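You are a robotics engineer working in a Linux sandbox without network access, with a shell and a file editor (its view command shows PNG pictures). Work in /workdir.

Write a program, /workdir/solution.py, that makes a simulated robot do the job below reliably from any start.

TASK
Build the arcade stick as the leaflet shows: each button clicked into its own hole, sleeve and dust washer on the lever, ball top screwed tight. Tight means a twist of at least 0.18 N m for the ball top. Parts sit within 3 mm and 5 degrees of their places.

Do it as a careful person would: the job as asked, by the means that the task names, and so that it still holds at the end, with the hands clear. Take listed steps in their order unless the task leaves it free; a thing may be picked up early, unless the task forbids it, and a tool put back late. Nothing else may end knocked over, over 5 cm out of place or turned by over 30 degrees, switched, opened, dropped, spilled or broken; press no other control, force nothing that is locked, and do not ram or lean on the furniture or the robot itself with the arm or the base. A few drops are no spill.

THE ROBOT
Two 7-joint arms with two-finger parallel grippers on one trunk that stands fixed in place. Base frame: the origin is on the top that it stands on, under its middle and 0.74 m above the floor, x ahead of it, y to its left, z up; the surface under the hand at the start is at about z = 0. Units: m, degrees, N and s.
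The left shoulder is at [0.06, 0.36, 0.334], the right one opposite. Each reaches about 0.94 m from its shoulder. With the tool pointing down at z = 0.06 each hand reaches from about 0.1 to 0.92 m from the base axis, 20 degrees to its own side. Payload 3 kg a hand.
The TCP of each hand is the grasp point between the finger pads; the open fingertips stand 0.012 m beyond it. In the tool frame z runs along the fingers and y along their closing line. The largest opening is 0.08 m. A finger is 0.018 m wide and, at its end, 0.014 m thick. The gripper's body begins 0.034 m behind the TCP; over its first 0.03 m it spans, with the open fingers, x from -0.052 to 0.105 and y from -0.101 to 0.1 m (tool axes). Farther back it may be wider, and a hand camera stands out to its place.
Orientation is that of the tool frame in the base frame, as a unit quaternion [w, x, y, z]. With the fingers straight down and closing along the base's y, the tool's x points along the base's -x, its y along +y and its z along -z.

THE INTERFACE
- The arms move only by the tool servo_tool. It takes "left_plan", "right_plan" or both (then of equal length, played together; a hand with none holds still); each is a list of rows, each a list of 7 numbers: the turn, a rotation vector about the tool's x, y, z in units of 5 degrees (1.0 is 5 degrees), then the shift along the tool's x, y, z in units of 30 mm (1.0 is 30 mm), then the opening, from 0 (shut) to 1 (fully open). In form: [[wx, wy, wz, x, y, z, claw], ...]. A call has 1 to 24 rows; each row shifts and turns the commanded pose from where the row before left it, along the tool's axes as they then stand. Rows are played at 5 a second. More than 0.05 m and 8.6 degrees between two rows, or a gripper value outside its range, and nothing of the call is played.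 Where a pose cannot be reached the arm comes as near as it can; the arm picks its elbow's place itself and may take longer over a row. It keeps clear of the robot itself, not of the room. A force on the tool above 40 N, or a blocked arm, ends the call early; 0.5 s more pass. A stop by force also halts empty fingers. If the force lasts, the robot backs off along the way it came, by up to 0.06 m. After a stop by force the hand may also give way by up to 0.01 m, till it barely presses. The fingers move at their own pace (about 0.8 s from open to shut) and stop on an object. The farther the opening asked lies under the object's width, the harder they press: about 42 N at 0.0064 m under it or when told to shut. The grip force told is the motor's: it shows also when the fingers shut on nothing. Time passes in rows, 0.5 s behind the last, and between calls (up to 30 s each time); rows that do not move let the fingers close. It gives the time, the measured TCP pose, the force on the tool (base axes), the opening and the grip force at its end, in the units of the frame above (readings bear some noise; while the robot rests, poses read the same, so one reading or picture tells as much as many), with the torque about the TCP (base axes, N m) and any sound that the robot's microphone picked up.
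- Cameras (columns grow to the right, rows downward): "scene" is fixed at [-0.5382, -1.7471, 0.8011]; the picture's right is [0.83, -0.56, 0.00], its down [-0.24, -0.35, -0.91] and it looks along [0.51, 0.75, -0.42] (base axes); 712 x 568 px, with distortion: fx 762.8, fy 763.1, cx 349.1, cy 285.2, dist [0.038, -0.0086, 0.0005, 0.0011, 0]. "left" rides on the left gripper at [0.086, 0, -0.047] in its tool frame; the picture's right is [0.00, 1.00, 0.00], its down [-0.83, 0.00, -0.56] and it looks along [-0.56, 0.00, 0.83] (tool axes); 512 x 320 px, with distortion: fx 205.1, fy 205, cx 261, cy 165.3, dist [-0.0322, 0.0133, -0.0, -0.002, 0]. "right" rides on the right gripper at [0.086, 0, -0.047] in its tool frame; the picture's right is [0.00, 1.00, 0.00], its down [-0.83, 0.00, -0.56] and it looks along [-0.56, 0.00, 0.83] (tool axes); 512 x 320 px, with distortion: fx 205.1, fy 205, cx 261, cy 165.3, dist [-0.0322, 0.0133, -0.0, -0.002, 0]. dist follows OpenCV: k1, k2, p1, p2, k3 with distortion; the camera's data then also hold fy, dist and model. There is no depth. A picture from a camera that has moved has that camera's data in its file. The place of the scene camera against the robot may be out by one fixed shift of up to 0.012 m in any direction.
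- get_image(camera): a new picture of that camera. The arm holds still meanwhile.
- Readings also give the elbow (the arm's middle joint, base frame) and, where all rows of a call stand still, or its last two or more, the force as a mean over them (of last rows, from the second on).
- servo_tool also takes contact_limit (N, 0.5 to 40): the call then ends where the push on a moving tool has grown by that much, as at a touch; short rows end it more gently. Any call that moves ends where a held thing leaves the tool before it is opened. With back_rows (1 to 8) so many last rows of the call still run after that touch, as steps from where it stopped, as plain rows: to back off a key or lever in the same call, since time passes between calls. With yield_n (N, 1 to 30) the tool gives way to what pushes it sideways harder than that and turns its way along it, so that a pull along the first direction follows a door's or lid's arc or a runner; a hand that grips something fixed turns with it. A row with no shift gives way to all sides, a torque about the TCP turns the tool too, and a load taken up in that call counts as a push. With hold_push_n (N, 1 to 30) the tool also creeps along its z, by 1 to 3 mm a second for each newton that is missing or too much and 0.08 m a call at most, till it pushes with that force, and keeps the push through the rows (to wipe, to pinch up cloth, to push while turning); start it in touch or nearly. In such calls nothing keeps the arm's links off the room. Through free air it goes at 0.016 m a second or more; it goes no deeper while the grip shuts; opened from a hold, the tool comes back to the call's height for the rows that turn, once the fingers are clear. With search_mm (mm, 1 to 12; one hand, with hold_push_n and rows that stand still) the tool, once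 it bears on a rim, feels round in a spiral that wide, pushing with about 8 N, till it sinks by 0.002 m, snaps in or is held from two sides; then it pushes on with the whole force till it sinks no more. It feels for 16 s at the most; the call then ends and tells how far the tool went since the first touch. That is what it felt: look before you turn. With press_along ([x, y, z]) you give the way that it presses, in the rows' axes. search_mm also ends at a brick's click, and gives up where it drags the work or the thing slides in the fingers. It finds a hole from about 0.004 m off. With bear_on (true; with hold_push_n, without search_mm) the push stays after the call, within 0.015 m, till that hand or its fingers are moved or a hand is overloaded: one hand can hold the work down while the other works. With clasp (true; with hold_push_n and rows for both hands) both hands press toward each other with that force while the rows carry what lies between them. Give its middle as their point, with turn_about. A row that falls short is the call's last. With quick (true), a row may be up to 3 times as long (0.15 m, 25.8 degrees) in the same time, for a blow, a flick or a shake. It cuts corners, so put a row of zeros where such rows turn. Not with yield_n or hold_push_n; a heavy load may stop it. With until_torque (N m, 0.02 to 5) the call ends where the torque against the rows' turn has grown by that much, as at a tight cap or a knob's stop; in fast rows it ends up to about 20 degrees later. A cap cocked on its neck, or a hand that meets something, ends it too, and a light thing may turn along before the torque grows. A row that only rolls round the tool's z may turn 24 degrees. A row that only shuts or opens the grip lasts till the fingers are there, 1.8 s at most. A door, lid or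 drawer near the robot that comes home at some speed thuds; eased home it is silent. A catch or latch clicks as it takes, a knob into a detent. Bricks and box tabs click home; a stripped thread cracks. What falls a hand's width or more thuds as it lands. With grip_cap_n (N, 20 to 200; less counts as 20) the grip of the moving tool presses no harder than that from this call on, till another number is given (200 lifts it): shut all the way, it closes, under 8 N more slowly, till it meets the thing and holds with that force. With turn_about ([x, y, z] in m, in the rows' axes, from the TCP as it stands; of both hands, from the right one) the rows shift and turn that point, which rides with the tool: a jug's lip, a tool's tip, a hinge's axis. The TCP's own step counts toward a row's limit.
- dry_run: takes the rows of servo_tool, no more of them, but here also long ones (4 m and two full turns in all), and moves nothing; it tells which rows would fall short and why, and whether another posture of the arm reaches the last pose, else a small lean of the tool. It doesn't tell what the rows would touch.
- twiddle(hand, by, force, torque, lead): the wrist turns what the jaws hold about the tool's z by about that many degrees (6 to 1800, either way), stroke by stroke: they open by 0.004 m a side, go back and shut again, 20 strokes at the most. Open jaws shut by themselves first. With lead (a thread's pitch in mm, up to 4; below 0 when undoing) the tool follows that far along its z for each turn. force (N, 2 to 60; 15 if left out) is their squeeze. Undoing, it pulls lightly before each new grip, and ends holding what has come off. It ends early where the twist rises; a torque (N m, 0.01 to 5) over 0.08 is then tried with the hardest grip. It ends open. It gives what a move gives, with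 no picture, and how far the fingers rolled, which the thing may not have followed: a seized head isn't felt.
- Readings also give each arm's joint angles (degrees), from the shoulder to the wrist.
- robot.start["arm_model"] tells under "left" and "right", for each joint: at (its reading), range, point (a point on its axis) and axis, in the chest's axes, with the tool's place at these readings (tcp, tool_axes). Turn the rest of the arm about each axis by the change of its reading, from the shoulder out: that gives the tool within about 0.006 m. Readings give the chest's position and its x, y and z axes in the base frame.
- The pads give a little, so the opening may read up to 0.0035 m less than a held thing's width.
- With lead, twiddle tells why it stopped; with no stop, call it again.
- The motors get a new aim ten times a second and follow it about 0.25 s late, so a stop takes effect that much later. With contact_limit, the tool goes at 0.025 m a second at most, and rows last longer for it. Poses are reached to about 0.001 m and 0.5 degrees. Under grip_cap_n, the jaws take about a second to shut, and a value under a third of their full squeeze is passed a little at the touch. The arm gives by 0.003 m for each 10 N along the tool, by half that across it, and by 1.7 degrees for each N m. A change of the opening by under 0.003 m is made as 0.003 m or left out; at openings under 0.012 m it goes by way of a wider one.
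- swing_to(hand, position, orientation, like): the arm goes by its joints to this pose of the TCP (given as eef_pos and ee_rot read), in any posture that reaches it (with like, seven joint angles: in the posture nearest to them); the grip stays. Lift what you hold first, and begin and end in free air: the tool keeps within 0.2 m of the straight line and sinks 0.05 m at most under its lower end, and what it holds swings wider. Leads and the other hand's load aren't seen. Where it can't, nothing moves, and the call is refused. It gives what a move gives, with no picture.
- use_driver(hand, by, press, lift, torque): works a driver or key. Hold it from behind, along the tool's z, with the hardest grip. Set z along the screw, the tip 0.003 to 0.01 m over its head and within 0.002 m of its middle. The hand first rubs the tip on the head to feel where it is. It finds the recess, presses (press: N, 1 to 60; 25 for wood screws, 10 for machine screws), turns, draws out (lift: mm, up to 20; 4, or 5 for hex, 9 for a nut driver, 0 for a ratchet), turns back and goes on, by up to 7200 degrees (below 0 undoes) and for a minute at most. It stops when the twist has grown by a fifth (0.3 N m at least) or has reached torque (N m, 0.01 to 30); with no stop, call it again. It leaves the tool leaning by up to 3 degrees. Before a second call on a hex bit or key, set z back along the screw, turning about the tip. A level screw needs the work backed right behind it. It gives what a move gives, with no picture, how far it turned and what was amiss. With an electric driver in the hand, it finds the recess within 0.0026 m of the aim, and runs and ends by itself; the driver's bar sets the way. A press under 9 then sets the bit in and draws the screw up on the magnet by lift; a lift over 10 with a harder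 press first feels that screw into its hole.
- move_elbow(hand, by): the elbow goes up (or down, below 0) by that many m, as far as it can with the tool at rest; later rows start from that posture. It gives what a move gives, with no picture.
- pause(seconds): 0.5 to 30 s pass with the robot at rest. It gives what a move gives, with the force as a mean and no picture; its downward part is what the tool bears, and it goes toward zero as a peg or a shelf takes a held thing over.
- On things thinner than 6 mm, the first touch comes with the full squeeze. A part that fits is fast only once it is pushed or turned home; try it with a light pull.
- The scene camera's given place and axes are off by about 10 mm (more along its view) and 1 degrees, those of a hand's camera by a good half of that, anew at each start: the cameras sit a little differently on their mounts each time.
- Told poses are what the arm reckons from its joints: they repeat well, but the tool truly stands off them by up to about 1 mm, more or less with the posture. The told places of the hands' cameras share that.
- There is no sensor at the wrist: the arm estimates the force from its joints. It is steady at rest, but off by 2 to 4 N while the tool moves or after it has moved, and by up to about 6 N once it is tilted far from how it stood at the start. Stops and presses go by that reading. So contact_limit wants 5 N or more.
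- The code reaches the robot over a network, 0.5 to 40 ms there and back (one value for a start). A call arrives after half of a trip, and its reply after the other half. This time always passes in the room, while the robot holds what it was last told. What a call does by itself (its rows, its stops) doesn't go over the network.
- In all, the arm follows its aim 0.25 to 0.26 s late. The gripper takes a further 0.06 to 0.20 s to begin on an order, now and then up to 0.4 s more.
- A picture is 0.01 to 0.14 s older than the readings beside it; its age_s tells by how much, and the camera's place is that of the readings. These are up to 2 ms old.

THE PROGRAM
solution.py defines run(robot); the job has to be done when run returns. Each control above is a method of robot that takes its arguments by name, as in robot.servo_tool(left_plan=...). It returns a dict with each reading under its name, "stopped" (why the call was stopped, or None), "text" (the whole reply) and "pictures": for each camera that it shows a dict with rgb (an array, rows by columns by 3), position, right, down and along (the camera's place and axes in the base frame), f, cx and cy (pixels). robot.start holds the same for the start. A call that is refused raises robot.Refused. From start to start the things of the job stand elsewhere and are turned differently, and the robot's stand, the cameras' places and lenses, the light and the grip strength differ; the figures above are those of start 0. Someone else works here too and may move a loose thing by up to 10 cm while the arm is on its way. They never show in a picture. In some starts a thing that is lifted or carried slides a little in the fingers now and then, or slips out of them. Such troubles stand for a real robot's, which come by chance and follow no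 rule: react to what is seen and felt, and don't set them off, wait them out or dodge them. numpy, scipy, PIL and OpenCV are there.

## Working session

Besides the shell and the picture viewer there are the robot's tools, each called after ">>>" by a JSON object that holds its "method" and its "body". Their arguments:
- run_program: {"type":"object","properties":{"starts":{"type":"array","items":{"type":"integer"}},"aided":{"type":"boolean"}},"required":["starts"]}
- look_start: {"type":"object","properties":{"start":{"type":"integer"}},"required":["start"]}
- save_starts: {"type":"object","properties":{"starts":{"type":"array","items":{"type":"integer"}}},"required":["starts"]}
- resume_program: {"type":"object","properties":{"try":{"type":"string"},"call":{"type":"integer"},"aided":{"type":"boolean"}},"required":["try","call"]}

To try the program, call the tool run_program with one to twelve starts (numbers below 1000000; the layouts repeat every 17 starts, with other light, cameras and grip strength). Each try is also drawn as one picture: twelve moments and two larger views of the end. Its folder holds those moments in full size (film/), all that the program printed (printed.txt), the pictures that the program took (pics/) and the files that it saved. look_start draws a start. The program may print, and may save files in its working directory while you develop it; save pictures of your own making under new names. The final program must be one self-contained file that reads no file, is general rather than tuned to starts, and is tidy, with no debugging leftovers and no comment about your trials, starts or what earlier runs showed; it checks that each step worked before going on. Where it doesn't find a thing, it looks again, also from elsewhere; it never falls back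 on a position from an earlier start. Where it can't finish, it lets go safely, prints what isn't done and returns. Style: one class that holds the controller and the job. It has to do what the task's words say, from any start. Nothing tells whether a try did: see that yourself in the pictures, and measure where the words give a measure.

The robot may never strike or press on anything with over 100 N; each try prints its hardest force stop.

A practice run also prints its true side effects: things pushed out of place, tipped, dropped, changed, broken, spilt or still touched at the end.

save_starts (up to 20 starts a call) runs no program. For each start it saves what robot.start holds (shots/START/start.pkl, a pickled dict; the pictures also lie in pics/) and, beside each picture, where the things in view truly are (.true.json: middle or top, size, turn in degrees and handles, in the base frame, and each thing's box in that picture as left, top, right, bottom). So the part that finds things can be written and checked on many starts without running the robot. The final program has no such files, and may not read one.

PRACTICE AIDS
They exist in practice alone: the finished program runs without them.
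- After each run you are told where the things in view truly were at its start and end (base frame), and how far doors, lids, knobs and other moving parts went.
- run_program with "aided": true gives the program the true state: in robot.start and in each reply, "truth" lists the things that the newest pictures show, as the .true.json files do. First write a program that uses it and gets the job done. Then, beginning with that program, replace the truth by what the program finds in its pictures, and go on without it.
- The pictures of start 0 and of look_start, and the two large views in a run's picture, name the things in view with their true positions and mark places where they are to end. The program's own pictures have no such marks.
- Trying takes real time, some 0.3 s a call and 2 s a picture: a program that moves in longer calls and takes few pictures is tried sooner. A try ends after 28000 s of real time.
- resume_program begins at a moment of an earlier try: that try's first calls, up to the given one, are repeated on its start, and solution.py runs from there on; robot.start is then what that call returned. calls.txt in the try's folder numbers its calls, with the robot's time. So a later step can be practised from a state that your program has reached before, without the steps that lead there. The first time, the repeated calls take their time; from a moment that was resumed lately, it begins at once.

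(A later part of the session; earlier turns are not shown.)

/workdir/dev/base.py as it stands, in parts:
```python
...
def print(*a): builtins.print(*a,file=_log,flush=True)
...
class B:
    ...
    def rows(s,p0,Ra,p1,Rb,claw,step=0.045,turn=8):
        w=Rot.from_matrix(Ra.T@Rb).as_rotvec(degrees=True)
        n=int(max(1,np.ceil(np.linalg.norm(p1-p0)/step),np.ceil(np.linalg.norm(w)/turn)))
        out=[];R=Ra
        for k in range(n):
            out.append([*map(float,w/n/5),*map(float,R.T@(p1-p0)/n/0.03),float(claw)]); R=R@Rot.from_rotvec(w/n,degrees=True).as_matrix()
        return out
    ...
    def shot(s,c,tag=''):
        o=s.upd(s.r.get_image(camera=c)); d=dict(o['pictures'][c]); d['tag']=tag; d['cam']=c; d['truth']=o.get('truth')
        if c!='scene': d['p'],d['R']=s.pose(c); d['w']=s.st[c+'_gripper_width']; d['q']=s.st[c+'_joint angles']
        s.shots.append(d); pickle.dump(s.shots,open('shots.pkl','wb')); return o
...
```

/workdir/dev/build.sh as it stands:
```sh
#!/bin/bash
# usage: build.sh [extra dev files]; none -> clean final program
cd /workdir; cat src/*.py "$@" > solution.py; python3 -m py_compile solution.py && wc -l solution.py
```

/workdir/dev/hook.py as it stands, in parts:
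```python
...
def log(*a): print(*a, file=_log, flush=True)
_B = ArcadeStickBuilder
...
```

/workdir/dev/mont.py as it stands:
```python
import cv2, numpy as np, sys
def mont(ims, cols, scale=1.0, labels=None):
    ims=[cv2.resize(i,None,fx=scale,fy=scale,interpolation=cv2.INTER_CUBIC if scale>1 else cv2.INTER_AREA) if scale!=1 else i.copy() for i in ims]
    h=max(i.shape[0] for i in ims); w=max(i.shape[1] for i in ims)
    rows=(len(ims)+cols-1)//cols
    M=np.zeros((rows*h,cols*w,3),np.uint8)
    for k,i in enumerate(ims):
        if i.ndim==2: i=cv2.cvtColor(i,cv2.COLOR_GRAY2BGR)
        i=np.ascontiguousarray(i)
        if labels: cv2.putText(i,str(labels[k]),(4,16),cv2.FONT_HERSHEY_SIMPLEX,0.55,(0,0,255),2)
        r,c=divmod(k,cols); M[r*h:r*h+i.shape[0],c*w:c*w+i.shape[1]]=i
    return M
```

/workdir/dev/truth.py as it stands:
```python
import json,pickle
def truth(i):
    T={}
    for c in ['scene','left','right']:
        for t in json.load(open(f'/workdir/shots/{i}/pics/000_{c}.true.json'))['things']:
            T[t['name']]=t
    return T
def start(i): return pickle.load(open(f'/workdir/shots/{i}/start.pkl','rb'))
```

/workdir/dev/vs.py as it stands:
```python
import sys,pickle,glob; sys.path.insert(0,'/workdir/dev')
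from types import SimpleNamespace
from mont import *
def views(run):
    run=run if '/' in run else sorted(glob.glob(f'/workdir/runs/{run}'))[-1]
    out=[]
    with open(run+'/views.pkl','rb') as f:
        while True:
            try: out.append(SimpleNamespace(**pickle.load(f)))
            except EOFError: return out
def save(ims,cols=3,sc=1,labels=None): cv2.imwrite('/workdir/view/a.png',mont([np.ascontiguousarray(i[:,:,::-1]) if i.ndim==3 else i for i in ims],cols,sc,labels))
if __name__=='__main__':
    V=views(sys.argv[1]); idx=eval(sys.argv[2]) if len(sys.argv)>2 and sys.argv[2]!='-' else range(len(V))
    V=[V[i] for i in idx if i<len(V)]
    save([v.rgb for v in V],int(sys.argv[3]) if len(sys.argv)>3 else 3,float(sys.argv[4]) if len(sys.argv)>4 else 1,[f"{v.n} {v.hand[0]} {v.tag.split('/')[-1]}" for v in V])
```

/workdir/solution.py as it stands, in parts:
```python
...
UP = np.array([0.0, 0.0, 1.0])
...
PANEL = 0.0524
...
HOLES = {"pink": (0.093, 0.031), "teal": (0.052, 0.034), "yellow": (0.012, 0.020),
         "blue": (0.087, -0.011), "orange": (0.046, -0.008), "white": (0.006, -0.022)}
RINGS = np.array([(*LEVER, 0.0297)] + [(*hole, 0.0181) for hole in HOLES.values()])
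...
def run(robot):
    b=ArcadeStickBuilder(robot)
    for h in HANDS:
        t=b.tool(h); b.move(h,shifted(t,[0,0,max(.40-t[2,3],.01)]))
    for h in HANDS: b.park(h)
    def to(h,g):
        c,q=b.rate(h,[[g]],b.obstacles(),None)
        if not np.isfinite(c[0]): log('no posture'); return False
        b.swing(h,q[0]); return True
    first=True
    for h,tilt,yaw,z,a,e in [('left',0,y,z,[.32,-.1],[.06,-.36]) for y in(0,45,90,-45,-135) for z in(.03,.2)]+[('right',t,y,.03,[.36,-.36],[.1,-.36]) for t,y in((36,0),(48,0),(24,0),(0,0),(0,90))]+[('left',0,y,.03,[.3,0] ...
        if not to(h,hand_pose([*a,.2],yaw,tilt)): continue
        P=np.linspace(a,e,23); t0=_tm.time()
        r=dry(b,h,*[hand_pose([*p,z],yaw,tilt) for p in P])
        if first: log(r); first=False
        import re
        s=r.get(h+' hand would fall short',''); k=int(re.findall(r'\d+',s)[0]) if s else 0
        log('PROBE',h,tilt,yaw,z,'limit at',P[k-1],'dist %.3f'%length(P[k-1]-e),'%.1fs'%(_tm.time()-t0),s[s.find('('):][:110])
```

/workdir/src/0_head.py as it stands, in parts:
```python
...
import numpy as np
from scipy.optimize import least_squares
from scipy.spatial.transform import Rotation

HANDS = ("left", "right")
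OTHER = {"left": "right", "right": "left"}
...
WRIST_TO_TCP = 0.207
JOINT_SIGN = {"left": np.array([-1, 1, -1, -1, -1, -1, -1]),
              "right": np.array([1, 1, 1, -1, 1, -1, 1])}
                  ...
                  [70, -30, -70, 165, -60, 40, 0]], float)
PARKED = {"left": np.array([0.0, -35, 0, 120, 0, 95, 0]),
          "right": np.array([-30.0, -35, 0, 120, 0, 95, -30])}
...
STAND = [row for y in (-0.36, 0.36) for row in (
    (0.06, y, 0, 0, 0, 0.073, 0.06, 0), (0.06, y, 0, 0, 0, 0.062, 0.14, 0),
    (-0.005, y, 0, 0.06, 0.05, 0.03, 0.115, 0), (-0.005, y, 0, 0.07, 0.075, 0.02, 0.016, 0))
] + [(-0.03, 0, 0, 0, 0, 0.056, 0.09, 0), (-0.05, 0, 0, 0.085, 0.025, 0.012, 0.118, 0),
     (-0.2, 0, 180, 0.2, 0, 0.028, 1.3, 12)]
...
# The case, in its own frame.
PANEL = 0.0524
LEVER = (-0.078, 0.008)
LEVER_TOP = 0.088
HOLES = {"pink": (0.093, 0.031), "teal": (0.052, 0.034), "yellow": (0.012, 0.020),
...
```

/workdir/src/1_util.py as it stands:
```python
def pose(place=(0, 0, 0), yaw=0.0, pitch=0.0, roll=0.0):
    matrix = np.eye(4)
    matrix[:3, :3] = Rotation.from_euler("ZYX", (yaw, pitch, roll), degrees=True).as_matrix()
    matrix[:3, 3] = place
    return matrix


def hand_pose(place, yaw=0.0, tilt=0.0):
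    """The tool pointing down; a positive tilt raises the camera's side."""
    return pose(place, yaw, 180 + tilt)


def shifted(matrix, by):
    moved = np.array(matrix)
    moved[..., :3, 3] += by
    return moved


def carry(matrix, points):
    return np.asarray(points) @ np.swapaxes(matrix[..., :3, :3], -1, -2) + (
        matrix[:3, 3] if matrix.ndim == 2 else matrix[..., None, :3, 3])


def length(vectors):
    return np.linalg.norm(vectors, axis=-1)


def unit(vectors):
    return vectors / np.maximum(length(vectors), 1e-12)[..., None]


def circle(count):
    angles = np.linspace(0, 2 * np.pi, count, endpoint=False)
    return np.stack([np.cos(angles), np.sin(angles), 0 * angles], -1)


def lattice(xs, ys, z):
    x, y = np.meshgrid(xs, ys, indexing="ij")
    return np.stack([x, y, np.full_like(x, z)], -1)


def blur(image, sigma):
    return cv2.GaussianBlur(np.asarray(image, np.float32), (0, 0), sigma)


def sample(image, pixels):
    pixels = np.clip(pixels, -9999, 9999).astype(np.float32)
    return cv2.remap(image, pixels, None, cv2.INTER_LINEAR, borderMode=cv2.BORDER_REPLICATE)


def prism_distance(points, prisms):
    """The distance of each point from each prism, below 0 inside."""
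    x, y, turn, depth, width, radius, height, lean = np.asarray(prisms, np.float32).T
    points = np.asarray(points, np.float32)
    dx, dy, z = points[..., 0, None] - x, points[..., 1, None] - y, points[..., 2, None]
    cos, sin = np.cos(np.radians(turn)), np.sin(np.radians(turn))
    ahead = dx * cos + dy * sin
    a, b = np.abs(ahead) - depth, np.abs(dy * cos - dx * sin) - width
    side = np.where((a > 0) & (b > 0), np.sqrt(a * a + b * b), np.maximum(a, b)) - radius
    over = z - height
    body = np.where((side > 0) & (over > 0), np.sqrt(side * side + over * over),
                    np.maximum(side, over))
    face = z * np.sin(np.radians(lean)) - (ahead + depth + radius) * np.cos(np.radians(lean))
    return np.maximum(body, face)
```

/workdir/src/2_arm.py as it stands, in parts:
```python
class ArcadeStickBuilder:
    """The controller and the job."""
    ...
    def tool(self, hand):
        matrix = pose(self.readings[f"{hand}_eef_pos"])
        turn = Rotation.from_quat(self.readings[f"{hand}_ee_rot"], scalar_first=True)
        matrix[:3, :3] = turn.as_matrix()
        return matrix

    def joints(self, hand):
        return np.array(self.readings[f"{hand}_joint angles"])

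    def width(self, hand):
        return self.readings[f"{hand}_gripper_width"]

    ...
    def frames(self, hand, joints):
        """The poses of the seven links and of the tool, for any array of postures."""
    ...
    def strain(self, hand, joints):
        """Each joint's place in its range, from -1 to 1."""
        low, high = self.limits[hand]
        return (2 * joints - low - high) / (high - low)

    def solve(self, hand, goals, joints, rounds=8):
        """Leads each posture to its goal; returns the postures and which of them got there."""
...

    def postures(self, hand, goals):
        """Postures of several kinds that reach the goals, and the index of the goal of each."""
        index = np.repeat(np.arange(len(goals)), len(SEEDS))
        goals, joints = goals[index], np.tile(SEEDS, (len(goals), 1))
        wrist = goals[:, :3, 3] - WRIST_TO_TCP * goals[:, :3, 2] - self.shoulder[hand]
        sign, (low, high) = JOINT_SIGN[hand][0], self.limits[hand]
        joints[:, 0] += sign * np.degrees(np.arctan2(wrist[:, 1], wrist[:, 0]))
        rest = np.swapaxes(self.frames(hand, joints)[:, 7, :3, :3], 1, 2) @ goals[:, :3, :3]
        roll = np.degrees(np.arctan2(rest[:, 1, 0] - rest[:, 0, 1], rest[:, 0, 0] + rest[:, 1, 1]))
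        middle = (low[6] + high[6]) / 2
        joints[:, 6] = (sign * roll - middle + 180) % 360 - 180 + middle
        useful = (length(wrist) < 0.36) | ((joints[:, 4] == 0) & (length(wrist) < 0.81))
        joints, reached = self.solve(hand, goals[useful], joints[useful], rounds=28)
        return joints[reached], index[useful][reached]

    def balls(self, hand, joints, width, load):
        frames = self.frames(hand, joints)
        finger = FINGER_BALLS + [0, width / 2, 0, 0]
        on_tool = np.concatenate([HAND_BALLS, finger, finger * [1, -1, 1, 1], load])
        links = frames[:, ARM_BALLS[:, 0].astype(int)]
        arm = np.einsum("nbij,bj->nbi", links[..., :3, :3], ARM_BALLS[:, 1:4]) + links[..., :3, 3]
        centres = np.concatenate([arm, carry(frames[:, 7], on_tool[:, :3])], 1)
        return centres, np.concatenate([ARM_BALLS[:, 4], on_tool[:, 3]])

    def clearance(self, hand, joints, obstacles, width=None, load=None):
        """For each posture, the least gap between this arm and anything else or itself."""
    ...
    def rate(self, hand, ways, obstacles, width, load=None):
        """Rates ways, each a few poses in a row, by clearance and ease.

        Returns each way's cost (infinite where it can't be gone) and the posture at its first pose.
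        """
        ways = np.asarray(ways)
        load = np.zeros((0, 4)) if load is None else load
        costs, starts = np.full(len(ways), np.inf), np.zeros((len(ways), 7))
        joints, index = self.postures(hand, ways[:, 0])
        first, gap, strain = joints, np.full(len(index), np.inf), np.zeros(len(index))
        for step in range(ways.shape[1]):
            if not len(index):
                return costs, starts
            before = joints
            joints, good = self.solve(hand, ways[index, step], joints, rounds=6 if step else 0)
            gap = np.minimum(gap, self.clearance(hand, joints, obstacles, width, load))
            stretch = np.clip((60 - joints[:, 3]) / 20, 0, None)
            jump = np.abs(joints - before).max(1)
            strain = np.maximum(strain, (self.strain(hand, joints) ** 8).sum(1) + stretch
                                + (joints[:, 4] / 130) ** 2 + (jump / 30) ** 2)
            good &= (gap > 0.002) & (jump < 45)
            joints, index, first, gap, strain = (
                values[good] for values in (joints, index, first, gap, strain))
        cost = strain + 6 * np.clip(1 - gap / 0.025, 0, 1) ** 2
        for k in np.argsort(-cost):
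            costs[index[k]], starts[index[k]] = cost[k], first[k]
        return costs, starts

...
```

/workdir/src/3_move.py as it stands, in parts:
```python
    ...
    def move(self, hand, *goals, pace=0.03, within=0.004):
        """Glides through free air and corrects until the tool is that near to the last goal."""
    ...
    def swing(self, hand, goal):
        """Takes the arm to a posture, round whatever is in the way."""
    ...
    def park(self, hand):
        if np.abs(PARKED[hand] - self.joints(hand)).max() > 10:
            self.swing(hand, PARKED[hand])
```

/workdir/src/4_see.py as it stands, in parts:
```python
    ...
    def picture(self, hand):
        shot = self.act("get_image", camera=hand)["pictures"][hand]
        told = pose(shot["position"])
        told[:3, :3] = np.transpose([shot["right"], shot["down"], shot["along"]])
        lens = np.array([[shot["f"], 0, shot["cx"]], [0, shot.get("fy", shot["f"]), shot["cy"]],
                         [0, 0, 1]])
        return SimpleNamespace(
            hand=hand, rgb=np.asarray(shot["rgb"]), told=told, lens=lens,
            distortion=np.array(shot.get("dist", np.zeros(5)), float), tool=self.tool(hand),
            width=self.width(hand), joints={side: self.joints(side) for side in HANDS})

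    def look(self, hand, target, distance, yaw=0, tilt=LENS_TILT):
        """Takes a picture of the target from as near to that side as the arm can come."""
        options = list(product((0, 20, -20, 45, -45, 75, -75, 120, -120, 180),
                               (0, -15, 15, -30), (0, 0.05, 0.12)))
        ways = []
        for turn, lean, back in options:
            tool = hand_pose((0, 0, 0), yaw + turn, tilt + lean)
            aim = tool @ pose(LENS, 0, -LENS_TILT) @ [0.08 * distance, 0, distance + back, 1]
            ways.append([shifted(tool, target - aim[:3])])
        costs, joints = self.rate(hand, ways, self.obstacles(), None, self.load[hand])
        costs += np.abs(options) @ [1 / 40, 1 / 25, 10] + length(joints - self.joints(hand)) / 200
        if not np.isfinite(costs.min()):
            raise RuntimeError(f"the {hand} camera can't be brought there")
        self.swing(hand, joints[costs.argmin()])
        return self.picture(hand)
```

```bash
cd /workdir && cat > dev/e6.py <<'E'
import re
_B.obstacles=lambda s:[(0.6,0,0,0.23,2,0,0.28,30),(0.6,0,0,.6,2,0,.04,0),(.342,-.138,0,.085,.14,0,.09,0)]
def dry(b,h,*goals):
    now=b.tool(h); rows=[]
    for g in goals:
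        rows.append([*Rotation.from_matrix(now[:3,:3].T@g[:3,:3]).as_rotvec(degrees=True)/5,*now[:3,:3].T@(g[:3,3]-now[:3,3])/.03,.6]); now=g
    return b.robot.dry_run(**{h+'_plan':np.array(rows).tolist()})
def report(b,h,q):
    Z=np.zeros((0,4)); c,r=b.balls(h,q[None],b.width(h),Z); d,s=b.balls(OTHER[h],b.joints(OTHER[h])[None],.08,Z); c=c[0]; d=d[0]; out=''
    for n,D,o in(('other',length(c[:,None]-d)-r[:,None]-s,0),('self',length(c[23:,None]-c[:10])-r[23:,None]-r[:10],23),('stand',prism_distance(c[10:],STAND)-r[10:,None],10)):
        i,j=np.unravel_index(D.argmin(),D.shape); out+=f' {n} {D.min()*1e3:.0f} ({i+o},{j})'
    return out
def run(robot):
    b=ArcadeStickBuilder(robot); rec=[]
    for h in HANDS:
        b.opening[h]=.05; t=b.tool(h); b.move(h,shifted(t,[0,0,max(.40-t[2,3],.01)]))
    for h in HANDS: b.park(h)
    jobs=[('right',az,y,t,f) for az in(-30,-70) for y,t,f in((0,36,0),(0,48,0),(0,56,0),(180,-36,0),(20,48,0),(0,12,1),(0,24,1),(180,0,1),(180,-12,1),(180,-24,1),(45,12,1),(90,0,1),(135,-12,1))]
    jobs+=[('left',az,y,t,0) for az in(10,45) for y,t in((0,0),(0,24),(0,48),(180,0),(180,-24),(90,0),(-90,0))]
    for h,az,y,t,f in jobs:
      try:
        b.park(OTHER[h])
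        u=np.array([np.cos(np.radians(az)),np.sin(np.radians(az)),0]); e=np.array([.06,-.36,0])
        G=[hand_pose(e+u*d+[0,0,.033],az+y,t) for d in np.linspace(.24,.075,23)]
        g=shifted(G[0],[0,0,.11]); q,_=b.postures(h,g[None]); q=q[(np.abs(q[:,4])>90)==f]
        if len(q): q=q[b.clearance(h,q,b.obstacles())>.005]
        if not len(q): log('PROBE',h,az,y,t,f,'no posture'); continue
        q=q[(b.strain(h,q)**8).sum(1).argmin()]; b.swing(h,q)
        s=dry(b,h,*G).get(h+' hand would fall short',''); k=int(re.findall(r'\d+',s)[0]); m=re.search(r': (.*?); short by ([\d.]+) m and ([\d.]+)',s)
        lim=shifted(G[k-1],u*float(m[2])); q=b.joints(h)[None]
        for g in G[:k-1]+[lim]: q,ok=b.solve(h,g[None],q,6)
        log('PROBE',h[0],az,y,t,f,'row',k,'dist %.3f'%length(lim[:2,3]-e[:2]),m[1][-16:],m[2],m[3],report(b,h,q[0]),ok[0],q[0].round().astype(int), 'ALT' if 'no clear' not in s else '')
      except RuntimeError as x: log('PROBE',h,az,y,t,f,x)
E
dev/build.sh dev/hook.py dev/e6.py
```

```text
499 solution.py
```

>>> {"method": "run_program", "body": {"starts": [12], "aided": true}}

```text
start 12: the program ran to its end; ended at 139 s after 85 calls; force stops 0; side effects: none; picture: runs/013_start12/film.png
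truly, at the start (base frame, m): arcade stick case middle [0.342, -0.138, 0.044], turned -88.0 degrees; shaft sleeve middle [0.221, -0.11, 0.015], turned -71.0 degrees; dust washer middle [0.302, 0.106, 0.023], turned 116.0 degrees; orange arcade button middle [0.532, -0.352, 0.017], turned -110.0 degrees; pink arcade button middle [0.277, -0.345, 0.017], turned 94.0 degrees; white arcade button middle [0.459, -0.374, 0.017], turned -100.0 degrees; teal arcade button middle [0.153, -0.184, 0.017], turned -114.0 degrees; blue arcade button middle [0.09, -0.163, 0.017], turned -22.0 degrees; yellow arcade button middle [0.269, -0.414, 0.017], turned -43.0 degrees; ball top middle [0.439, 0.144, 0.017], turned 13.0 degrees; arcade stick leaflet middle [0.588, -0.071, 0.133], turned -87.0 degrees; gamepad leaflet middle [0.469, -0.66, 0.133], turned -90.0 degrees
truly, at the end (base frame, m): arcade stick case middle [0.342, -0.138, 0.044], turned -88.0 degrees; orange arcade button middle [0.532, -0.352, 0.017], turned -110.0 degrees; pink arcade button middle [0.277, -0.345, 0.017], turned 94.0 degrees; white arcade button middle [0.459, -0.374, 0.017], turned -100.0 degrees; blue arcade button middle [0.09, -0.163, 0.017], turned -22.0 degrees; yellow arcade button middle [0.269, -0.414, 0.017], turned -43.0 degrees; ball top middle [0.439, 0.144, 0.017], turned 13.0 degrees; peg block middle [0.302, 0.106, 0.014], turned -64.0 degrees; arcade stick leaflet middle [0.588, -0.071, 0.133], turned -87.0 degrees
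```

```bash
cd /workdir && grep -v "^  #" runs/013_*/log.txt | cut -c1-200
```

```text
PROBE r -30 0 36 0 row 14 dist 0.148 at the shoulder) 0.005 0.0  other 464 (6,3) self 38 (79,1) stand 31 (79,1) False [-28   7  -1 172   0  35   0] 
PROBE r -30 0 48 0 row 17 dist 0.126 the robot's body 0.006 0.0  other 464 (6,3) self 28 (79,1) stand 23 (79,1) True [-29  13  -1 169   1  46   0] 
PROBE r -30 0 56 0 row 19 dist 0.112 the robot's body 0.007 0.0  other 464 (6,3) self 30 (79,1) stand 25 (79,1) True [-28  18  -1 166   1  53   0] 
PROBE r -30 180 -36 0 row 16 dist 0.131 at the shoulder) 0.004 0.0  other 461 (6,3) self 101 (27,4) stand 89 (81,0) False [ -23    6   -6  172    2   34 -181] 
PROBE r -30 20 48 0 row 17 dist 0.127 the robot's body 0.007 0.0  other 463 (6,3) self 30 (79,1) stand 25 (79,1) True [-26  13   4 169 -14  46   2] 
PROBE right -30 0 12 1 no posture
PROBE right -30 0 24 1 no posture
PROBE r -30 180 0 1 row 5 dist 0.215 at the shoulder) 0.005 0.0  other 465 (3,3) self 108 (29,0) stand 91 (77,0) False [ 150  -15 -161  162  129   -5   67] 
PROBE right -30 180 -12 1 no posture
PROBE right -30 180 -24 1 no posture
PROBE right -30 45 12 1 no posture
PROBE r -30 90 0 1 row 1 dist 0.261 the robot's body 0.021 0.0  other 459 (3,3) self 24 (23,6) stand 85 (47,0) True [-161  -34  119  162  -91  -29   -7] 
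PROBE right -30 135 -12 1 no posture
PROBE r -70 0 36 0 row 14 dist 0.147 at the shoulder) 0.004 0.0  other 496 (6,3) self 38 (79,1) stand 28 (79,2) False [-61   7  -8 172   3  35  -2] 
PROBE r -70 0 48 0 row 18 dist 0.120 the robot's body 0.007 0.0  other 497 (6,3) self 22 (79,1) stand 17 (79,1) True [-62  13  -7 170   3  45  -2] 
PROBE r -70 0 56 0 row 20 dist 0.105 the robot's body 0.008 0.0  other 497 (6,3) self 23 (79,1) stand 9 (88,3) True [-62  18  -7 167   4  52  -3] 
PROBE r -70 180 -36 0 row 16 dist 0.132 at the shoulder) 0.004 0.0  other 485 (6,3) self 94 (27,4) stand 69 (81,3) False [ -51    6  -17  172    5   34 -183] 
PROBE r -70 20 48 0 row 18 dist 0.122 the robot's body 0.009 0.0  other 491 (6,3) self 25 (79,1) stand 20 (79,1) True [-57  13  -4 170 -10  45  -1] 
PROBE right -70 0 12 1 no posture
PROBE right -70 0 24 1 no posture
PROBE r -70 180 0 1 row 5 dist 0.213 at the shoulder) 0.003 0.0  other 507 (3,3) self 106 (29,0) stand 84 (77,2) False [ 110  -15 -161  162  130   -5   66] 
PROBE right -70 180 -12 1 no posture
PROBE right -70 180 -24 1 no posture
PROBE right -70 45 12 1 no posture
PROBE r -70 90 0 1 row 1 dist 0.339 at the shoulder) 0.099 0.0  other 459 (3,3) self 54 (23,6) stand 146 (47,0) False [-161  -47  110  155  -87  -30   -3] 
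PROBE right -70 135 -12 1 no posture
  REFUSED swing_to it found no way there; nothing moved [73. 42. -3. 85.  2. 53. 80.] [ 0.296 -0.318  0.143]
PROBE l 10 0 0 0 row 6 dist 0.211 the robot's body 0.009 0.0  other 51 (79,1) self 384 (23,9) stand 30 (79,1) True [ 54  56  25  83 -28  47  98] 
PROBE l 10 0 24 0 row 11 dist 0.174 the robot's body 0.009 0.0  other 35 (79,1) self 355 (23,9) stand 26 (79,1) True [64 55 10 80 20 51 66] 
PROBE l 10 0 48 0 row 16 dist 0.132 the robot's body 0.004 0.0  other 34 (79,1) self 354 (23,9) stand 28 (79,1) True [56 63 19 74 34 62 56] 
  REFUSED swing_to it found no way there; nothing moved [ 66.  42.   6.  85.  -5.  53. -96.] [ 0.296 -0.318  0.143]
PROBE l 10 180 0 0 row 13 dist 0.155 the robot's body 0.005 0.0  other 24 (30,6) self 384 (23,9) stand 36 (75,0) True [ 57  56  26  84 -30  47 -77] 
PROBE l 10 180 -24 0 row 16 dist 0.133 the robot's body 0.006 0.0  other 62 (75,1) self 356 (23,9) stand 42 (75,1) True [  61   55   17   82   13   48 -107] 
  REFUSED swing_to it found no way there; nothing moved [  58.   43.   16.   84.  -13.   54. -182.] [ 0.296 -0.318  0.143]
PROBE l 10 90 0 0 row 7 dist 0.204 the robot's body 0.009 0.0  other 42 (74,1) self 384 (23,9) stand 31 (47,0) True [  54   56   25   83  -29   47 -171] 
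  REFUSED swing_to it found no way there; nothing moved [68. 42.  3. 85. -3. 53. -8.] [ 0.296 -0.318  0.143]
PROBE l 10 -90 0 0 row 6 dist 0.207 the robot's body 0.005 0.0  other 46 (71,1) self 384 (23,9) stand 34 (32,0) True [ 54  56  25  83 -28  47   8] 
PROBE l 45 0 0 0 row 5 dist 0.214 the robot's body 0.004 0.0  other 44 (30,6) self 285 (23,9) stand 23 (16,10) True [ 98  38 -22 116  27  30 102] 
PROBE l 45 0 24 0 row 10 dist 0.177 the robot's body 0.005 0.0  other 39 (79,1) self 270 (23,9) stand 30 (79,1) True [ 63  38  14 117  42  18  80] 
PROBE l 45 0 48 0 row 16 dist 0.133 the robot's body 0.005 0.0  other 35 (79,1) self 267 (23,9) stand 29 (79,1) True [ 52  45  27 111  77  26  42] 
PROBE l 45 180 0 0 row 12 dist 0.167 et the other arm 0.009 0.0  other 2 (30,6) self 328 (23,9) stand 45 (75,0) True [ 71  39   8 111 -10  31 -50] 
PROBE l 45 180 -24 0 row 16 dist 0.135 the robot's body 0.008 0.0  other 64 (75,1) self 287 (23,9) stand 44 (75,1) True [ 61  41  20 114  29  16 -88] 
PROBE l 45 90 0 0 row 7 dist 0.205 the robot's body 0.01 0.0  other 36 (30,6) self 317 (23,9) stand 32 (63,0) True [  69   36    6  116   -8   28 -144] 
PROBE l 45 -90 0 0 row 6 dist 0.210 the robot's body 0.007 0.0  other 40 (30,6) self 312 (23,9) stand 36 (48,0) True [ 72  36   3 117  -4  28  33] 
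```

```bash
cd /workdir
python3 - <<'E'
s=open('/workdir/src/0_head.py').read()
a=s.index('SEEDS = '); b=s.index('PARKED =')
s=s[:a]+'SEED = np.array([0.0, 10, 0, 125, 0, 45, 0])\n'+s[b:]
s=s.replace("from scipy.optimize import least_squares\n","")
s=s.replace('''PANEL = 0.0524
''','''PANEL = 0.0524
BORDER = np.array([0.132, 0.077])
''')
open('/workdir/src/0_head.py','w').write(s)
s=open('/workdir/src/1_util.py').read()
s=s.replace('''def carry(''','''def nudged(matrix, by):
    """The pose shifted by by[:3] and turned in place by the rotation vector by[3:], in radians."""
    moved = shifted(matrix, by[:3])
    moved[:3, :3] = cv2.Rodrigues(np.array(by[3:], float))[0] @ matrix[:3, :3]
    return moved


def carry(''')
s=s.replace('''def prism_distance(''','''def project(view, points):
    """The pixels of points that are given in the camera's frame."""
    depth = np.maximum(points[..., 2], 0.3 * length(points))
    x, y = points[..., 0] / depth, points[..., 1] / depth
    k1, k2, p1, p2, k3 = view.distortion
    square = x * x + y * y
    gain = 1 + square * (k1 + square * (k2 + square * k3)) + 2 * (p1 * y + p2 * x)
    bent = np.stack([x * gain + p2 * square, y * gain + p1 * square], -1)
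    return bent * np.diag(view.lens)[:2] + view.lens[:2, 2]


def prism_distance(''')
open('/workdir/src/1_util.py','w').write(s)
s=open('/workdir/src/2_arm.py').read()
a=s.index('    def postures('); b=s.index('    def balls(')
s=s[:a]+'''    def postures(self, hand, goals):
        """An easy posture for each goal, and whether it reaches the goal."""
        joints = np.tile(SEED, (len(goals), 1))
        wrist = goals[:, :3, 3] - WRIST_TO_TCP * goals[:, :3, 2] - self.shoulder[hand]
        sign, middle = JOINT_SIGN[hand][0], self.limits[hand][:, 6].mean()
        joints[:, 0] = sign * np.degrees(np.arctan2(wrist[:, 1], wrist[:, 0]))
        rest = np.swapaxes(self.frames(hand, joints)[:, 7, :3, :3], 1, 2) @ goals[:, :3, :3]
        roll = np.degrees(np.arctan2(rest[:, 1, 0] - rest[:, 0, 1], rest[:, 0, 0] + rest[:, 1, 1]))
        joints[:, 6] = (sign * roll - middle + 180) % 360 - 180 + middle
        return self.solve(hand, goals, joints, rounds=28)

'''+s[b:]
s=s.replace('''        joints, index = self.postures(hand, ways[:, 0])
''','''        joints, reached = self.postures(hand, ways[:, 0])
        joints, index = joints[reached], np.flatnonzero(reached)
''')
open('/workdir/src/2_arm.py','w').write(s)
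E
cat > /tmp/t3.py <<'E'
import sys; sys.path.insert(0,'/workdir/dev')
from vs import *
V=views('010_start3'); W=views('010_start5'); X=views('010_start8')
save([cv2.resize(v.rgb[y:y+130,x:x+170],None,fx=3,fy=3,interpolation=cv2.INTER_NEAREST) for v,x,y in((V[0],150,80),(V[5],250,80),(W[1],250,120),(W[8],200,80),(X[8],200,80),(X[12],340,60))],3)
E
python3 /tmp/t3.py
```

```text
(no output)
```

View /workdir/view/a.png

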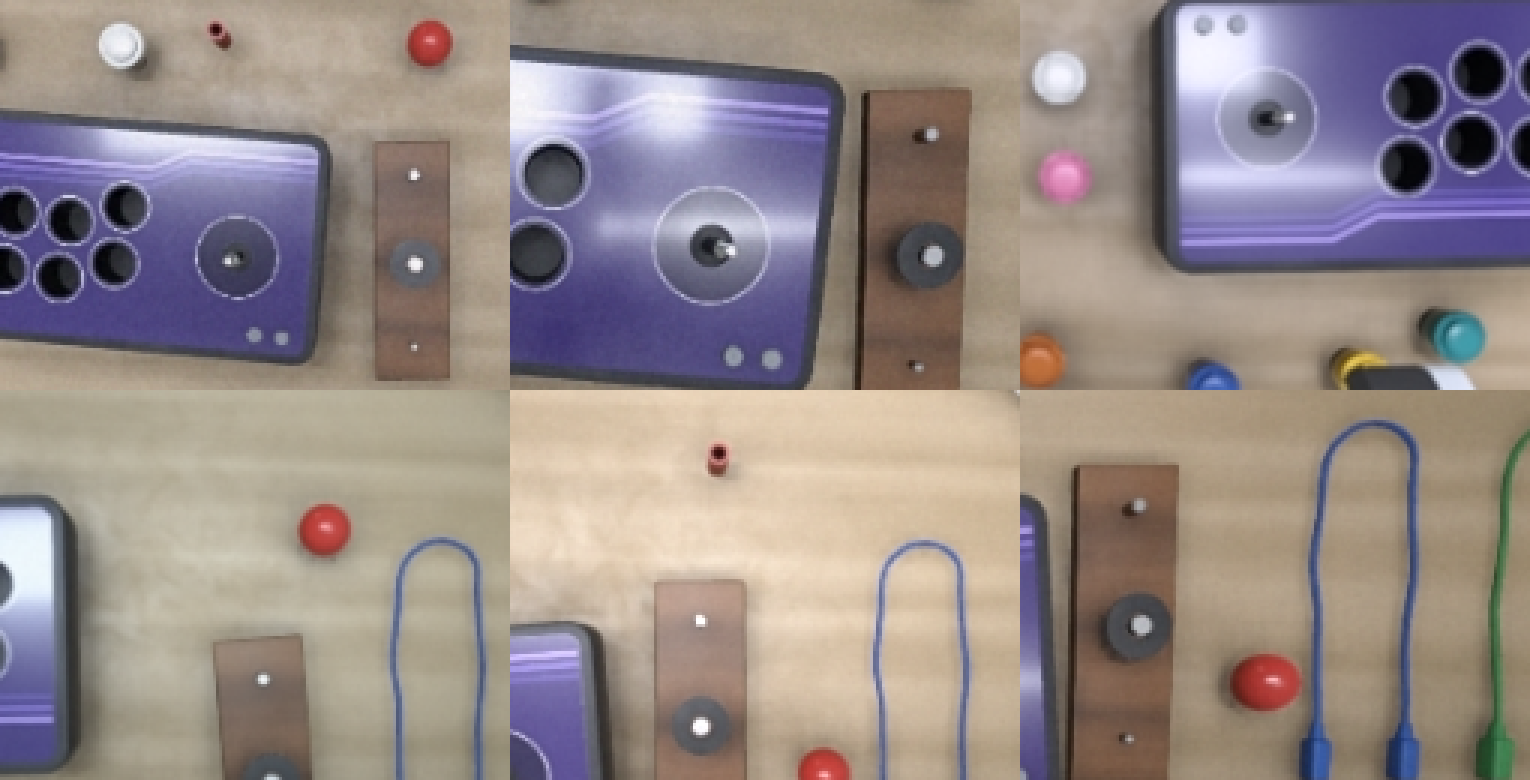

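```bash
cd /workdir && python3 - <<'E'
s=open('/workdir/src/4_see.py').read()
a=s.index('        return SimpleNamespace('); b=s.index('    def look(')
s=s[:a]+'''        return self.develop(SimpleNamespace(
            hand=hand, rgb=np.asarray(shot["rgb"]), told=told, lens=lens,
            distortion=np.array(shot.get("dist", np.zeros(5)), float), tool=self.tool(hand),
            width=self.width(hand), joints={side: self.joints(side) for side in HANDS}))

    def develop(self, view):
        """Adds what the searches need: thin bright lines and purple."""
        view.image = view.rgb.astype(np.float32)
        grey = view.image.mean(2)
        view.lines = blur(grey, 0.6) - blur(grey, 1.2)
        _, green, blue = cv2.split(blur(view.image, 0.7))
        view.purple = (blue - green) / (blue + green + 20)
        return view

    def eye(self, view, mount=None):
        return view.told @ nudged(np.eye(4), self.mount[view.hand] if mount is None else mount)

    def pixels(self, view, points):
        return project(view, carry(np.linalg.inv(self.eye(view)), points))

    def shown(self, view, pixels):
        return ((pixels > 2) & (pixels < np.array(view.rgb.shape[1::-1]) - 3)).all(-1)

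    def align(self, views, place, marks, give, reaches, state=None):
        """Fits a state so that a thing's marks fall on what the pictures show.

        place(state, view) is the thing's pose in the camera's frame. marks(view, that pose) lists
        groups of (points, tangents, respond), where respond(rows of pixels across the marks) peaks
        at the mark and passes 1 if that is plain. give is how far each entry of the state may
        plausibly be from zero. Returns the state and each view's share of marks that are met.
        """
        state = np.zeros(len(give)) if state is None else np.array(state)

        def match(view, reach):
            thing, steps, found = place(state, view), np.arange(-reach, reach + 0.01, 0.125), []
            for points, tangents, respond in marks(view, thing):
                pixels = project(view, carry(thing, points))
                across = unit(project(view, carry(thing, points + 1e-4 * tangents)) - pixels)
                across = across @ [[0, 1], [-1, 0]]
                response = respond(pixels[:, None] + steps[:, None] * across[:, None])
                peak = (response * (1 - 0.25 * (steps / reach) ** 2 * (reach > 2))).argmax(1)
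                plain = (response.max(1) > 1) & (peak > 0) & (peak < len(steps) - 1)
                lines = np.c_[points, across, (pixels * across).sum(1) + steps[peak], plain]
                found.append(lines[self.shown(view, pixels)])
            return np.concatenate(found)

        def misses(trial):
            return [(project(view, carry(place(trial, view), lines[:, :3])) * lines[:, 3:5]).sum(1)
                    - lines[:, 5] for view, lines in zip(views, matches)]

        for reach in reaches:
            matches = [match(view, reach) for view in views]
            plain = np.concatenate(matches)[:, 6]
            for scale in (reach, reach / 3, reach / 5):
                miss = np.concatenate(misses(state))
                slopes = np.array([np.concatenate(misses(state + 1e-3 * step)) - miss
                                   for step in np.diag(give)]) * 1e3
                weighted = slopes * plain / (1 + (miss / scale) ** 2)
                state -= give * np.linalg.solve(weighted @ slopes.T + np.eye(len(give)),
                                                weighted @ miss + state / give)
        self.last = matches, misses(state)
        return state, np.array([(lines[:, 6] * (np.abs(miss) < 0.6)).sum() / max(len(miss), 12)
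                                for lines, miss in zip(matches, misses(state))])

'''+s[b:]
open('/workdir/src/4_see.py','w').write(s)
E
cat > src/5_case.py <<'E'
    # Finding the case

    def case_marks(self, view, case):
        """The white rings on the panel, as far as no mounted part hides them."""
        spokes = np.tile(circle(40), (len(RINGS), 1))
        rings = np.repeat(RINGS, 40, 0)
        points = rings * [1, 1, 0] + rings[:, 2:] * spokes
        sight = np.linalg.inv(case)[:3, 3] - points
        free = np.ones(len(points), bool)
        for name, (radius, height) in product(HOLES, ((0.0175, 0.0035), (0.013, 0.009))):
            if name in self.done:
                free &= length((points + sight * height / sight[:, 2:])[:, :2] - HOLES[name]) > radius
        return [(points[free], np.cross(UP, spokes[free]),
                 lambda pixels: sample(view.lines, pixels) / 2.5)]

    def spot_case(self, view):
        """The pose of the most case-like patch of purple, half a turn apart at the worst."""
        points = lattice(np.arange(-0.15, 0.85, 0.005), np.arange(-1.1, 0.7, 0.005), PANEL)
        pixels = self.pixels(view, points)
        purple = np.clip(sample(view.purple, pixels) - np.median(view.purple), 0, 0.3)
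        purple *= self.shown(view, pixels)
        patch = lattice(*[np.arange(-36, 37) * 0.005] * 2, 0)
        scores = []
        for yaw in range(0, 180, 5):
            beyond = (np.abs(carry(pose(yaw=-yaw), patch)[..., :2]) - BORDER).max(-1)
            mask = (beyond < 0) + 2.0 * (beyond > -0.015) * (beyond < 0.02) * -np.sign(beyond)
            scores.append(cv2.filter2D(purple, -1, mask))
        turn, x, y = np.unravel_index(np.argmax(scores), np.shape(scores))
        return pose(points[x, y], 5 * turn)

    def sight_case(self, view, guess=None):
        """The case's pose as this one picture has it, or None."""
        def place(state, _):
            return np.linalg.inv(self.eye(view)) @ nudged(case, state)

        flips = (0, 180) if guess is None else (0,)
        guess = self.spot_case(view) if guess is None else guess
        lines = blur(np.clip(view.lines, -3, 8), 0.8)
        shifts = lattice(*[np.arange(-0.024, 0.025, 0.002)] * 2, 0).reshape(-1, 1, 3)
        best = -np.inf
        for flip, turn, rise in product(flips, np.arange(-6, 7, 1.5),
                                        (0,) if view.hand in self.calibrated else (-0.008, 0, 0.008)):
            trial = guess @ pose(rise * UP, flip + turn)
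            points = self.case_marks(view, np.linalg.inv(self.eye(view)) @ trial)[0][0][::2]
            pixels = self.pixels(view, carry(trial, points) + shifts)
            scores = (sample(lines, pixels) * self.shown(view, pixels)).mean(1)
            if scores.max() > best:
                best, case = scores.max(), shifted(trial, shifts[scores.argmax(), 0])
        give = np.array([0.01, 0.01, 0.01, 1e-6, 1e-6, 0.05])
        state, met = self.align([view], place, self.case_marks, give, (3, 2, 1.5))
        view.met = met[0]
        return nudged(case, state) if met[0] > 0.5 else None

    def calibrate(self, views, sightings):
        """Finds how a camera sits on its mount, and the case, from several views of the case."""
        def place(state, view):
            return np.linalg.inv(self.eye(view, state[:6])) @ nudged(case, state[6:])

        case = shifted(sightings[-1], (PANEL - sightings[-1][2, 3]) * UP)
        give = np.array([0.008] * 3 + [0.01] * 3 + [0.02, 0.02, 2e-4, 1e-6, 1e-6, 0.05])
        slopes = np.concatenate([np.c_[
            view.told[:3, :3], np.cross(view.told[:3, :3].T, case[:3, 3] - view.told[:3, 3]).T,
            -np.eye(3), np.zeros((3, 3))] for view in views]) * give / 0.001
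        gaps = np.concatenate([case[:3, 3] - seen[:3, 3] for seen in sightings]) / 0.001
        state = give * np.linalg.solve(slopes.T @ slopes + np.eye(12), slopes.T @ gaps)
        state, met = self.align(views, place, self.case_marks, give, (3, 2, 1.5), state)
        return state[:6], nudged(case, state[6:]), met

E
sed -i 's/cv2.INTER_LINEAR, borderMode/cv2.INTER_CUBIC, borderMode/' src/1_util.py
cat > dev/off.py <<'E'
"""offline harness"""
import sys,glob,time,os,pickle; sys.path.insert(0,'/workdir/dev')
from truth import *
from vs import views,save
exec(compile(''.join(open(f).read() for f in sorted(glob.glob('/workdir/src/*.py'))),'/workdir/solution.py','exec'))
np.set_printoptions(suppress=True,precision=2,linewidth=200)
SURV={i:(f'010_start{i}' if i<11 else f'011_start{i}' if i!=15 else '009_start15') for i in range(17)}
def short(n): return {'shaft':'sleeve','dust':'washer'}.get(n.split()[0],n.split()[0])
def things(V):
    T={}
    for v in V:
        for t in v.truth or []: T[t['name']]=t
    return T
def partsof(T): return {short(n):t for n,t in T.items() if any(k in n for k in('button','ball','washer','sleeve'))}
def yawof(M): return np.degrees(np.arctan2(M[1,0],M[0,0]))
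def new():
    b=ArcadeStickBuilder(SimpleNamespace(start=start(2))); return b
def load(i,cal=True):
    b=new(); V=views(SURV[i])
    if cal:
        b.mount,b.case=pickle.load(open(f'/workdir/dev/cal/{i}.pkl','rb')); b.calibrated=set(HANDS)
    for v in V: b.develop(v)
    return b,V,things(V)
E
mkdir -p dev/cal; cat > dev/t_case.py <<'E'
from off import *
for i in range(17):
    b,V,T=load(i,False); c=T['arcade stick case']; t0=time.time()
    S=[b.sight_case(v) for v in V]
    bad=[(v.n,round(float(v.met),2),s is not None) for v,s in zip(V,S) if s is None or length(s[:2,3]-c['centre'][:2])>.03 or abs((yawof(s)-c['yaw']+180)%360-180)>3]
    print(i,'bad',bad,'min met %.2f'%min(v.met for v,s in zip(V,S) if s is not None),'%.1fs'%(time.time()-t0))
    M={}
    for h,ids in(('right',[4,5,6,7]),('left',[11,12,13,14])):
        ids=[k for k in ids if k<len(V) and S[k] is not None]
        m,C,met=b.calibrate([V[k] for k in ids],[S[k] for k in ids]); M[h]=m
        r=np.concatenate(b.last[1]); print('   ',h[0],m[:3]*1e3,np.degrees(m[3:]),'case err',(C[:3,3]-[*c['centre'][:2],PANEL])*1e3,'%.2f'%(yawof(C)),met,'%.2f'%np.median(abs(r)))
        if h=='right': CR=C
    pickle.dump((M,CR),open(f'/workdir/dev/cal/{i}.pkl','wb'))
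E
cd dev && python3 t_case.py 2>&1 | head -60
```

```text
0 bad [] min met 0.90 8.6s
    r [ 2.52 -0.11  7.08] [-0.18  0.26 -0.09] case err [ 0.92 -1.02  0.03] -88.00 [1.   0.95 0.97 1.  ] 0.12
    l [1.14 1.27 7.44] [ 0.11  0.3  -0.03] case err [ 0.54 -0.88  0.05] -87.66 [0.99 0.95 0.94] 0.13
1 bad [] min met 0.81 9.2s
    r [ 1.68 -4.14  0.74] [0.05 0.17 0.34] case err [-0.15  0.03 -0.02] -95.59 [1.   0.89 0.99 1.  ] 0.12
    l [ 1.31  1.63 -2.62] [ 0.7  -0.15 -0.22] case err [-1.23 -0.24 -0.18] -95.90 [1.   0.81 0.97 0.96] 0.13
2 bad [] min met 0.80 9.2s
    r [6.77 0.38 2.97] [ 0.3  -0.2  -0.04] case err [-0.35  0.32 -0.12] -86.40 [1.   0.94 0.99 1.  ] 0.12
    l [-0.53 -6.94 11.72] [-0.19 -0.37  0.65] case err [-0.55  1.24  0.02] -87.31 [0.99 0.94 1.   0.99] 0.12
3 bad [] min met 0.84 9.3s
    r [-5.97 -3.28  5.45] [-0.27 -0.52 -0.34] case err [ 0.88 -0.27  0.01] -94.43 [1.   0.97 0.99 1.  ] 0.12
    l [-1.19  0.36  0.93] [ 0.56 -0.29  0.56] case err [-1.13 -1.1   0.02] -94.42 [0.99 0.43 0.84 0.99] 0.23
4 bad [] min met 0.91 9.3s
    r [ 0.43 -0.45  7.49] [-0.19  0.45  0.51] case err [-0.57 -1.11  0.01] -87.04 [0.99 0.93 1.   0.98] 0.12
    l [ 6.77 -0.78 -0.8 ] [0.58 0.08 0.82] case err [-0.26 -0.28  0.01] -87.52 [1.   0.91 1.   0.97] 0.13
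5 bad [] min met 0.55 9.3s
    r [-3.37 -0.12  3.16] [ 0.27 -0.2  -0.25] case err [ 0.22 -0.06 -0.02] 91.13 [0.95 0.7  0.97 0.99] 0.12
    l [ 9.69 -2.27 -1.75] [-0.13  0.12 -0.02] case err [0.09 0.86 0.15] 90.89 [0.98 0.69 0.99 0.99] 0.12
6 bad [] min met 0.85 9.1s
    r [ 5.73  4.68 -5.81] [-0.27  0.51  0.  ] case err [-0.73  0.97 -0.22] -90.16 [1.   0.92 0.98 1.  ] 0.13
    l [ 0.62 -5.34 -5.33] [-0.44  0.14 -0.16] case err [ 0.37 -0.09  0.1 ] -89.78 [1.   0.91 0.99 1.  ] 0.13
7 bad [] min met 0.94 8.7s
    r [-2.73 -2.08  4.17] [-0.62 -0.1  -0.04] case err [-0.18  0.05  0.01] -86.02 [1.   0.95 0.99 0.99] 0.12
    l [ 3.81 -0.24  4.52] [0.08 0.32 0.19] case err [-0.08  0.66 -0.02] -85.59 [1.   0.94 0.99 0.99] 0.12
8 bad [] min met 0.89 9.0s
    r [ 2.83 -4.1   8.63] [ 0.65  0.51 -0.11] case err [0.15 0.04 0.05] -85.61 [1.   0.96 0.99 1.  ] 0.12
    l [-2.34 -4.8   0.21] [ 0.03 -0.46  0.64] case err [ 0.21 -0.58  0.1 ] -86.34 [1.   0.95 1.   1.  ] 0.12
9 bad [(10, 0.2, False)] min met 0.67 8.5s
    r [1.09 0.29 8.81] [ 0.63 -0.16  0.35] case err [ 0.1  -0.68 -0.02] -130.20 [0.97 0.76 0.86 0.98] 0.13
    l [6.35 0.56 3.7 ] [-0.11 -0.12  0.47] case err [-0.7  -0.29  0.1 ] -130.56 [1.   0.67 0.9  0.99] 0.13
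10 bad [] min met 0.97 8.5s
    r [ 3.   -7.86 -8.2 ] [-0.2   0.08 -0.53] case err [1.21 0.48 0.05] -88.80 [1.   1.   0.97 1.  ] 0.12
    l [-6.64 -1.11 -1.63] [ 0.36  0.95 -0.44] case err [0.54 1.13 0.06] -88.13 [0.99 0.59 0.97 0.86] 0.25
11 bad [] min met 0.92 8.7s
    r [-2.26 -2.42 -0.02] [-0.02  0.08 -0.21] case err [-0.46  0.6   0.05] -86.62 [1.   0.98 0.99 1.  ] 0.12
    l [-3.24  3.32 -0.57] [ 0.2   0.64 -0.4 ] case err [ 0.18 -0.53 -0.1 ] -86.20 [0.96 1.   0.98 0.98] 0.24
12 bad [] min met 0.86 8.8s
    r [-2.28  2.98 -2.01] [-0.07 -0.18 -0.29] case err [-0.48 -0.37 -0.15] -87.38 [1.   0.93 0.99 0.99] 0.13
    l [-4.93  5.02  5.4 ] [-0.03  0.38 -0.95] case err [-0.65 -0.05  0.04] -87.59 [1.   0.8  0.99 0.97] 0.13
13 bad [] min met 0.90 9.0s
    r [ 1.83 -0.72 -0.6 ] [-0.2   0.51  0.34] case err [-0.64 -0.63 -0.07] -91.13 [1.   0.89 0.98 0.98] 0.13
    l [  0.49   2.45 -12.41] [-0.11  0.26  0.47] case err [-0.49 -0.3   0.05] -90.54 [1.   0.9  0.95 1.  ] 0.12
14 bad [] min met 0.86 8.6s
    r [4.5  1.74 1.58] [-0.22  0.05  0.35] case err [-0.24 -0.91 -0.09] -89.81 [0.99 0.93 0.99 1.  ] 0.12
    l [-2.98 -5.39 -0.78] [-0.33 -0.54 -0.22] case err [ 0.21 -0.35  0.11] -90.11 [0.99 0.94 0.99 0.99] 0.12
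15 bad [] min met 0.75 6.7s
    r [ 2.23 -0.62 -1.6 ] [ 0.06  0.19 -0.03] case err [ 0.74 -0.64  0.  ] -85.22 [1.   0.93 0.98 1.  ] 0.12
    l [ 2.99  4.37 -1.28] [ 0.62 -0.49  0.53] case err [ 0.24 -0.69  0.18] -85.10 [0.99 0.85 1.   0.99] 0.13
16 bad [] min met 0.88 6.5s
    r [-8.48  5.4   0.28] [-0.04  0.19 -0.09] case err [ 0.82 -0.08  0.04] -90.27 [1.   0.87 0.95 1.  ] 0.13
    l [ 3.86 -6.52 -3.47] [0.15 0.07 0.87] case err [ 0.08 -1.19  0.14] -89.92 [1.   0.93 0.99 0.99] 0.13
```

```bash
cd /workdir/dev && cat > t_col.py <<'E'
from off import *
rows=[];ims=[]
for i in range(17):
    b,V,T=load(i); P=partsof(T)
    d=[(np.linalg.inv(v.tool)@v.told)[:3,3] for v in V]
    for h in HANDS:
        D=np.array([x for x,v in zip(d,V) if v.hand==h]); e=length(D-np.median(D,0))*1e3
        if e.max()>.9: print(i,h,e)
    for v in V:
        f=b.pixels(v,carry(v.tool,[[.009,s*y,z] for s in(1,-1) for y,z in((.053,-.017),(.056,-.024))]))
        fin=np.median(sample(blur(v.image,2),f[None])[0],0)
        med=np.median(v.image.reshape(-1,3),0); mean=v.image.reshape(-1,3).mean(0)
        for n,t in P.items():
            p=np.array(t['centre'])+[0,0,{'sleeve':0,'washer':0,'ball':0}.get(n,.012)]
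            if n=='washer': p=p+.013*unit(b.eye(v)[:3,3]*[1,1,0]-p*[1,1,0])
            u=b.pixels(v,p[None])
            if b.shown(v,u)[0] and u[0,1]<225: rows.append((i,v.n,v.hand,n,sample(blur(v.image,1),u[None])[0,0],fin,med,mean))
    ims+= [V[1].rgb,V[8].rgb]
pickle.dump(rows,open('/tmp/col.pkl','wb'))
ch=lambda c:np.log((c[...,[0,2]]+5)/(c[...,1:2]+5))
for n in P:
    R=[r for r in rows if r[3]==n]; c=ch(np.array([r[4] for r in R])); out=''
    for k in(None,5,6,7):
        for per in((0,) if k is None else(0,1)):
            ref=0 if k is None else ch(np.array([r[k] for r in R])) if per else np.array([np.median(ch(np.array([q[k] for q in rows if q[0]==r[0] and q[2]==r[2]])),0) for r in R])
            x=c-ref; out+=f' {(np.percentile(x,85,0)-np.percentile(x,15,0))/2}'
    print(n,out)
save(ims,7,.5)
E
python3 t_col.py | head -50
```

```text
14 left [0.51 0.36 0.93 0.48 0.34 0.52 0.37]
16 right [0.27 0.37 0.42 0.98 0.33 0.43 0.41 0.42]
sleeve  [0.21 0.11] [0.21 0.09] [0.21 0.09] [0.22 0.09] [0.22 0.09] [0.21 0.09] [0.22 0.09]
washer  [0.03 0.05] [0.01 0.02] [0.02 0.02] [0.01 0.01] [0.02 0.04] [0.01 0.01] [0.02 0.02]
orange  [0.09 0.19] [0.08 0.2 ] [0.08 0.18] [0.08 0.2 ] [0.08 0.2 ] [0.09 0.2 ] [0.08 0.2 ]
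pink  [0.07 0.05] [0.06 0.03] [0.06 0.04] [0.06 0.03] [0.06 0.05] [0.06 0.03] [0.06 0.04]
white  [0.02 0.03] [0.01 0.02] [0.01 0.02] [0.02 0.02] [0.03 0.04] [0.02 0.01] [0.02 0.02]
teal  [0.17 0.04] [0.17 0.01] [0.17 0.02] [0.17 0.01] [0.18 0.04] [0.17 0.01] [0.17 0.02]
blue  [0.11 0.1 ] [0.1  0.08] [0.11 0.09] [0.1  0.08] [0.12 0.09] [0.11 0.08] [0.12 0.08]
yellow  [0.04 0.25] [0.03 0.24] [0.04 0.22] [0.04 0.22] [0.03 0.23] [0.03 0.22] [0.03 0.22]
ball  [0.15 0.06] [0.15 0.03] [0.15 0.03] [0.15 0.03] [0.16 0.05] [0.15 0.03] [0.16 0.04]
```

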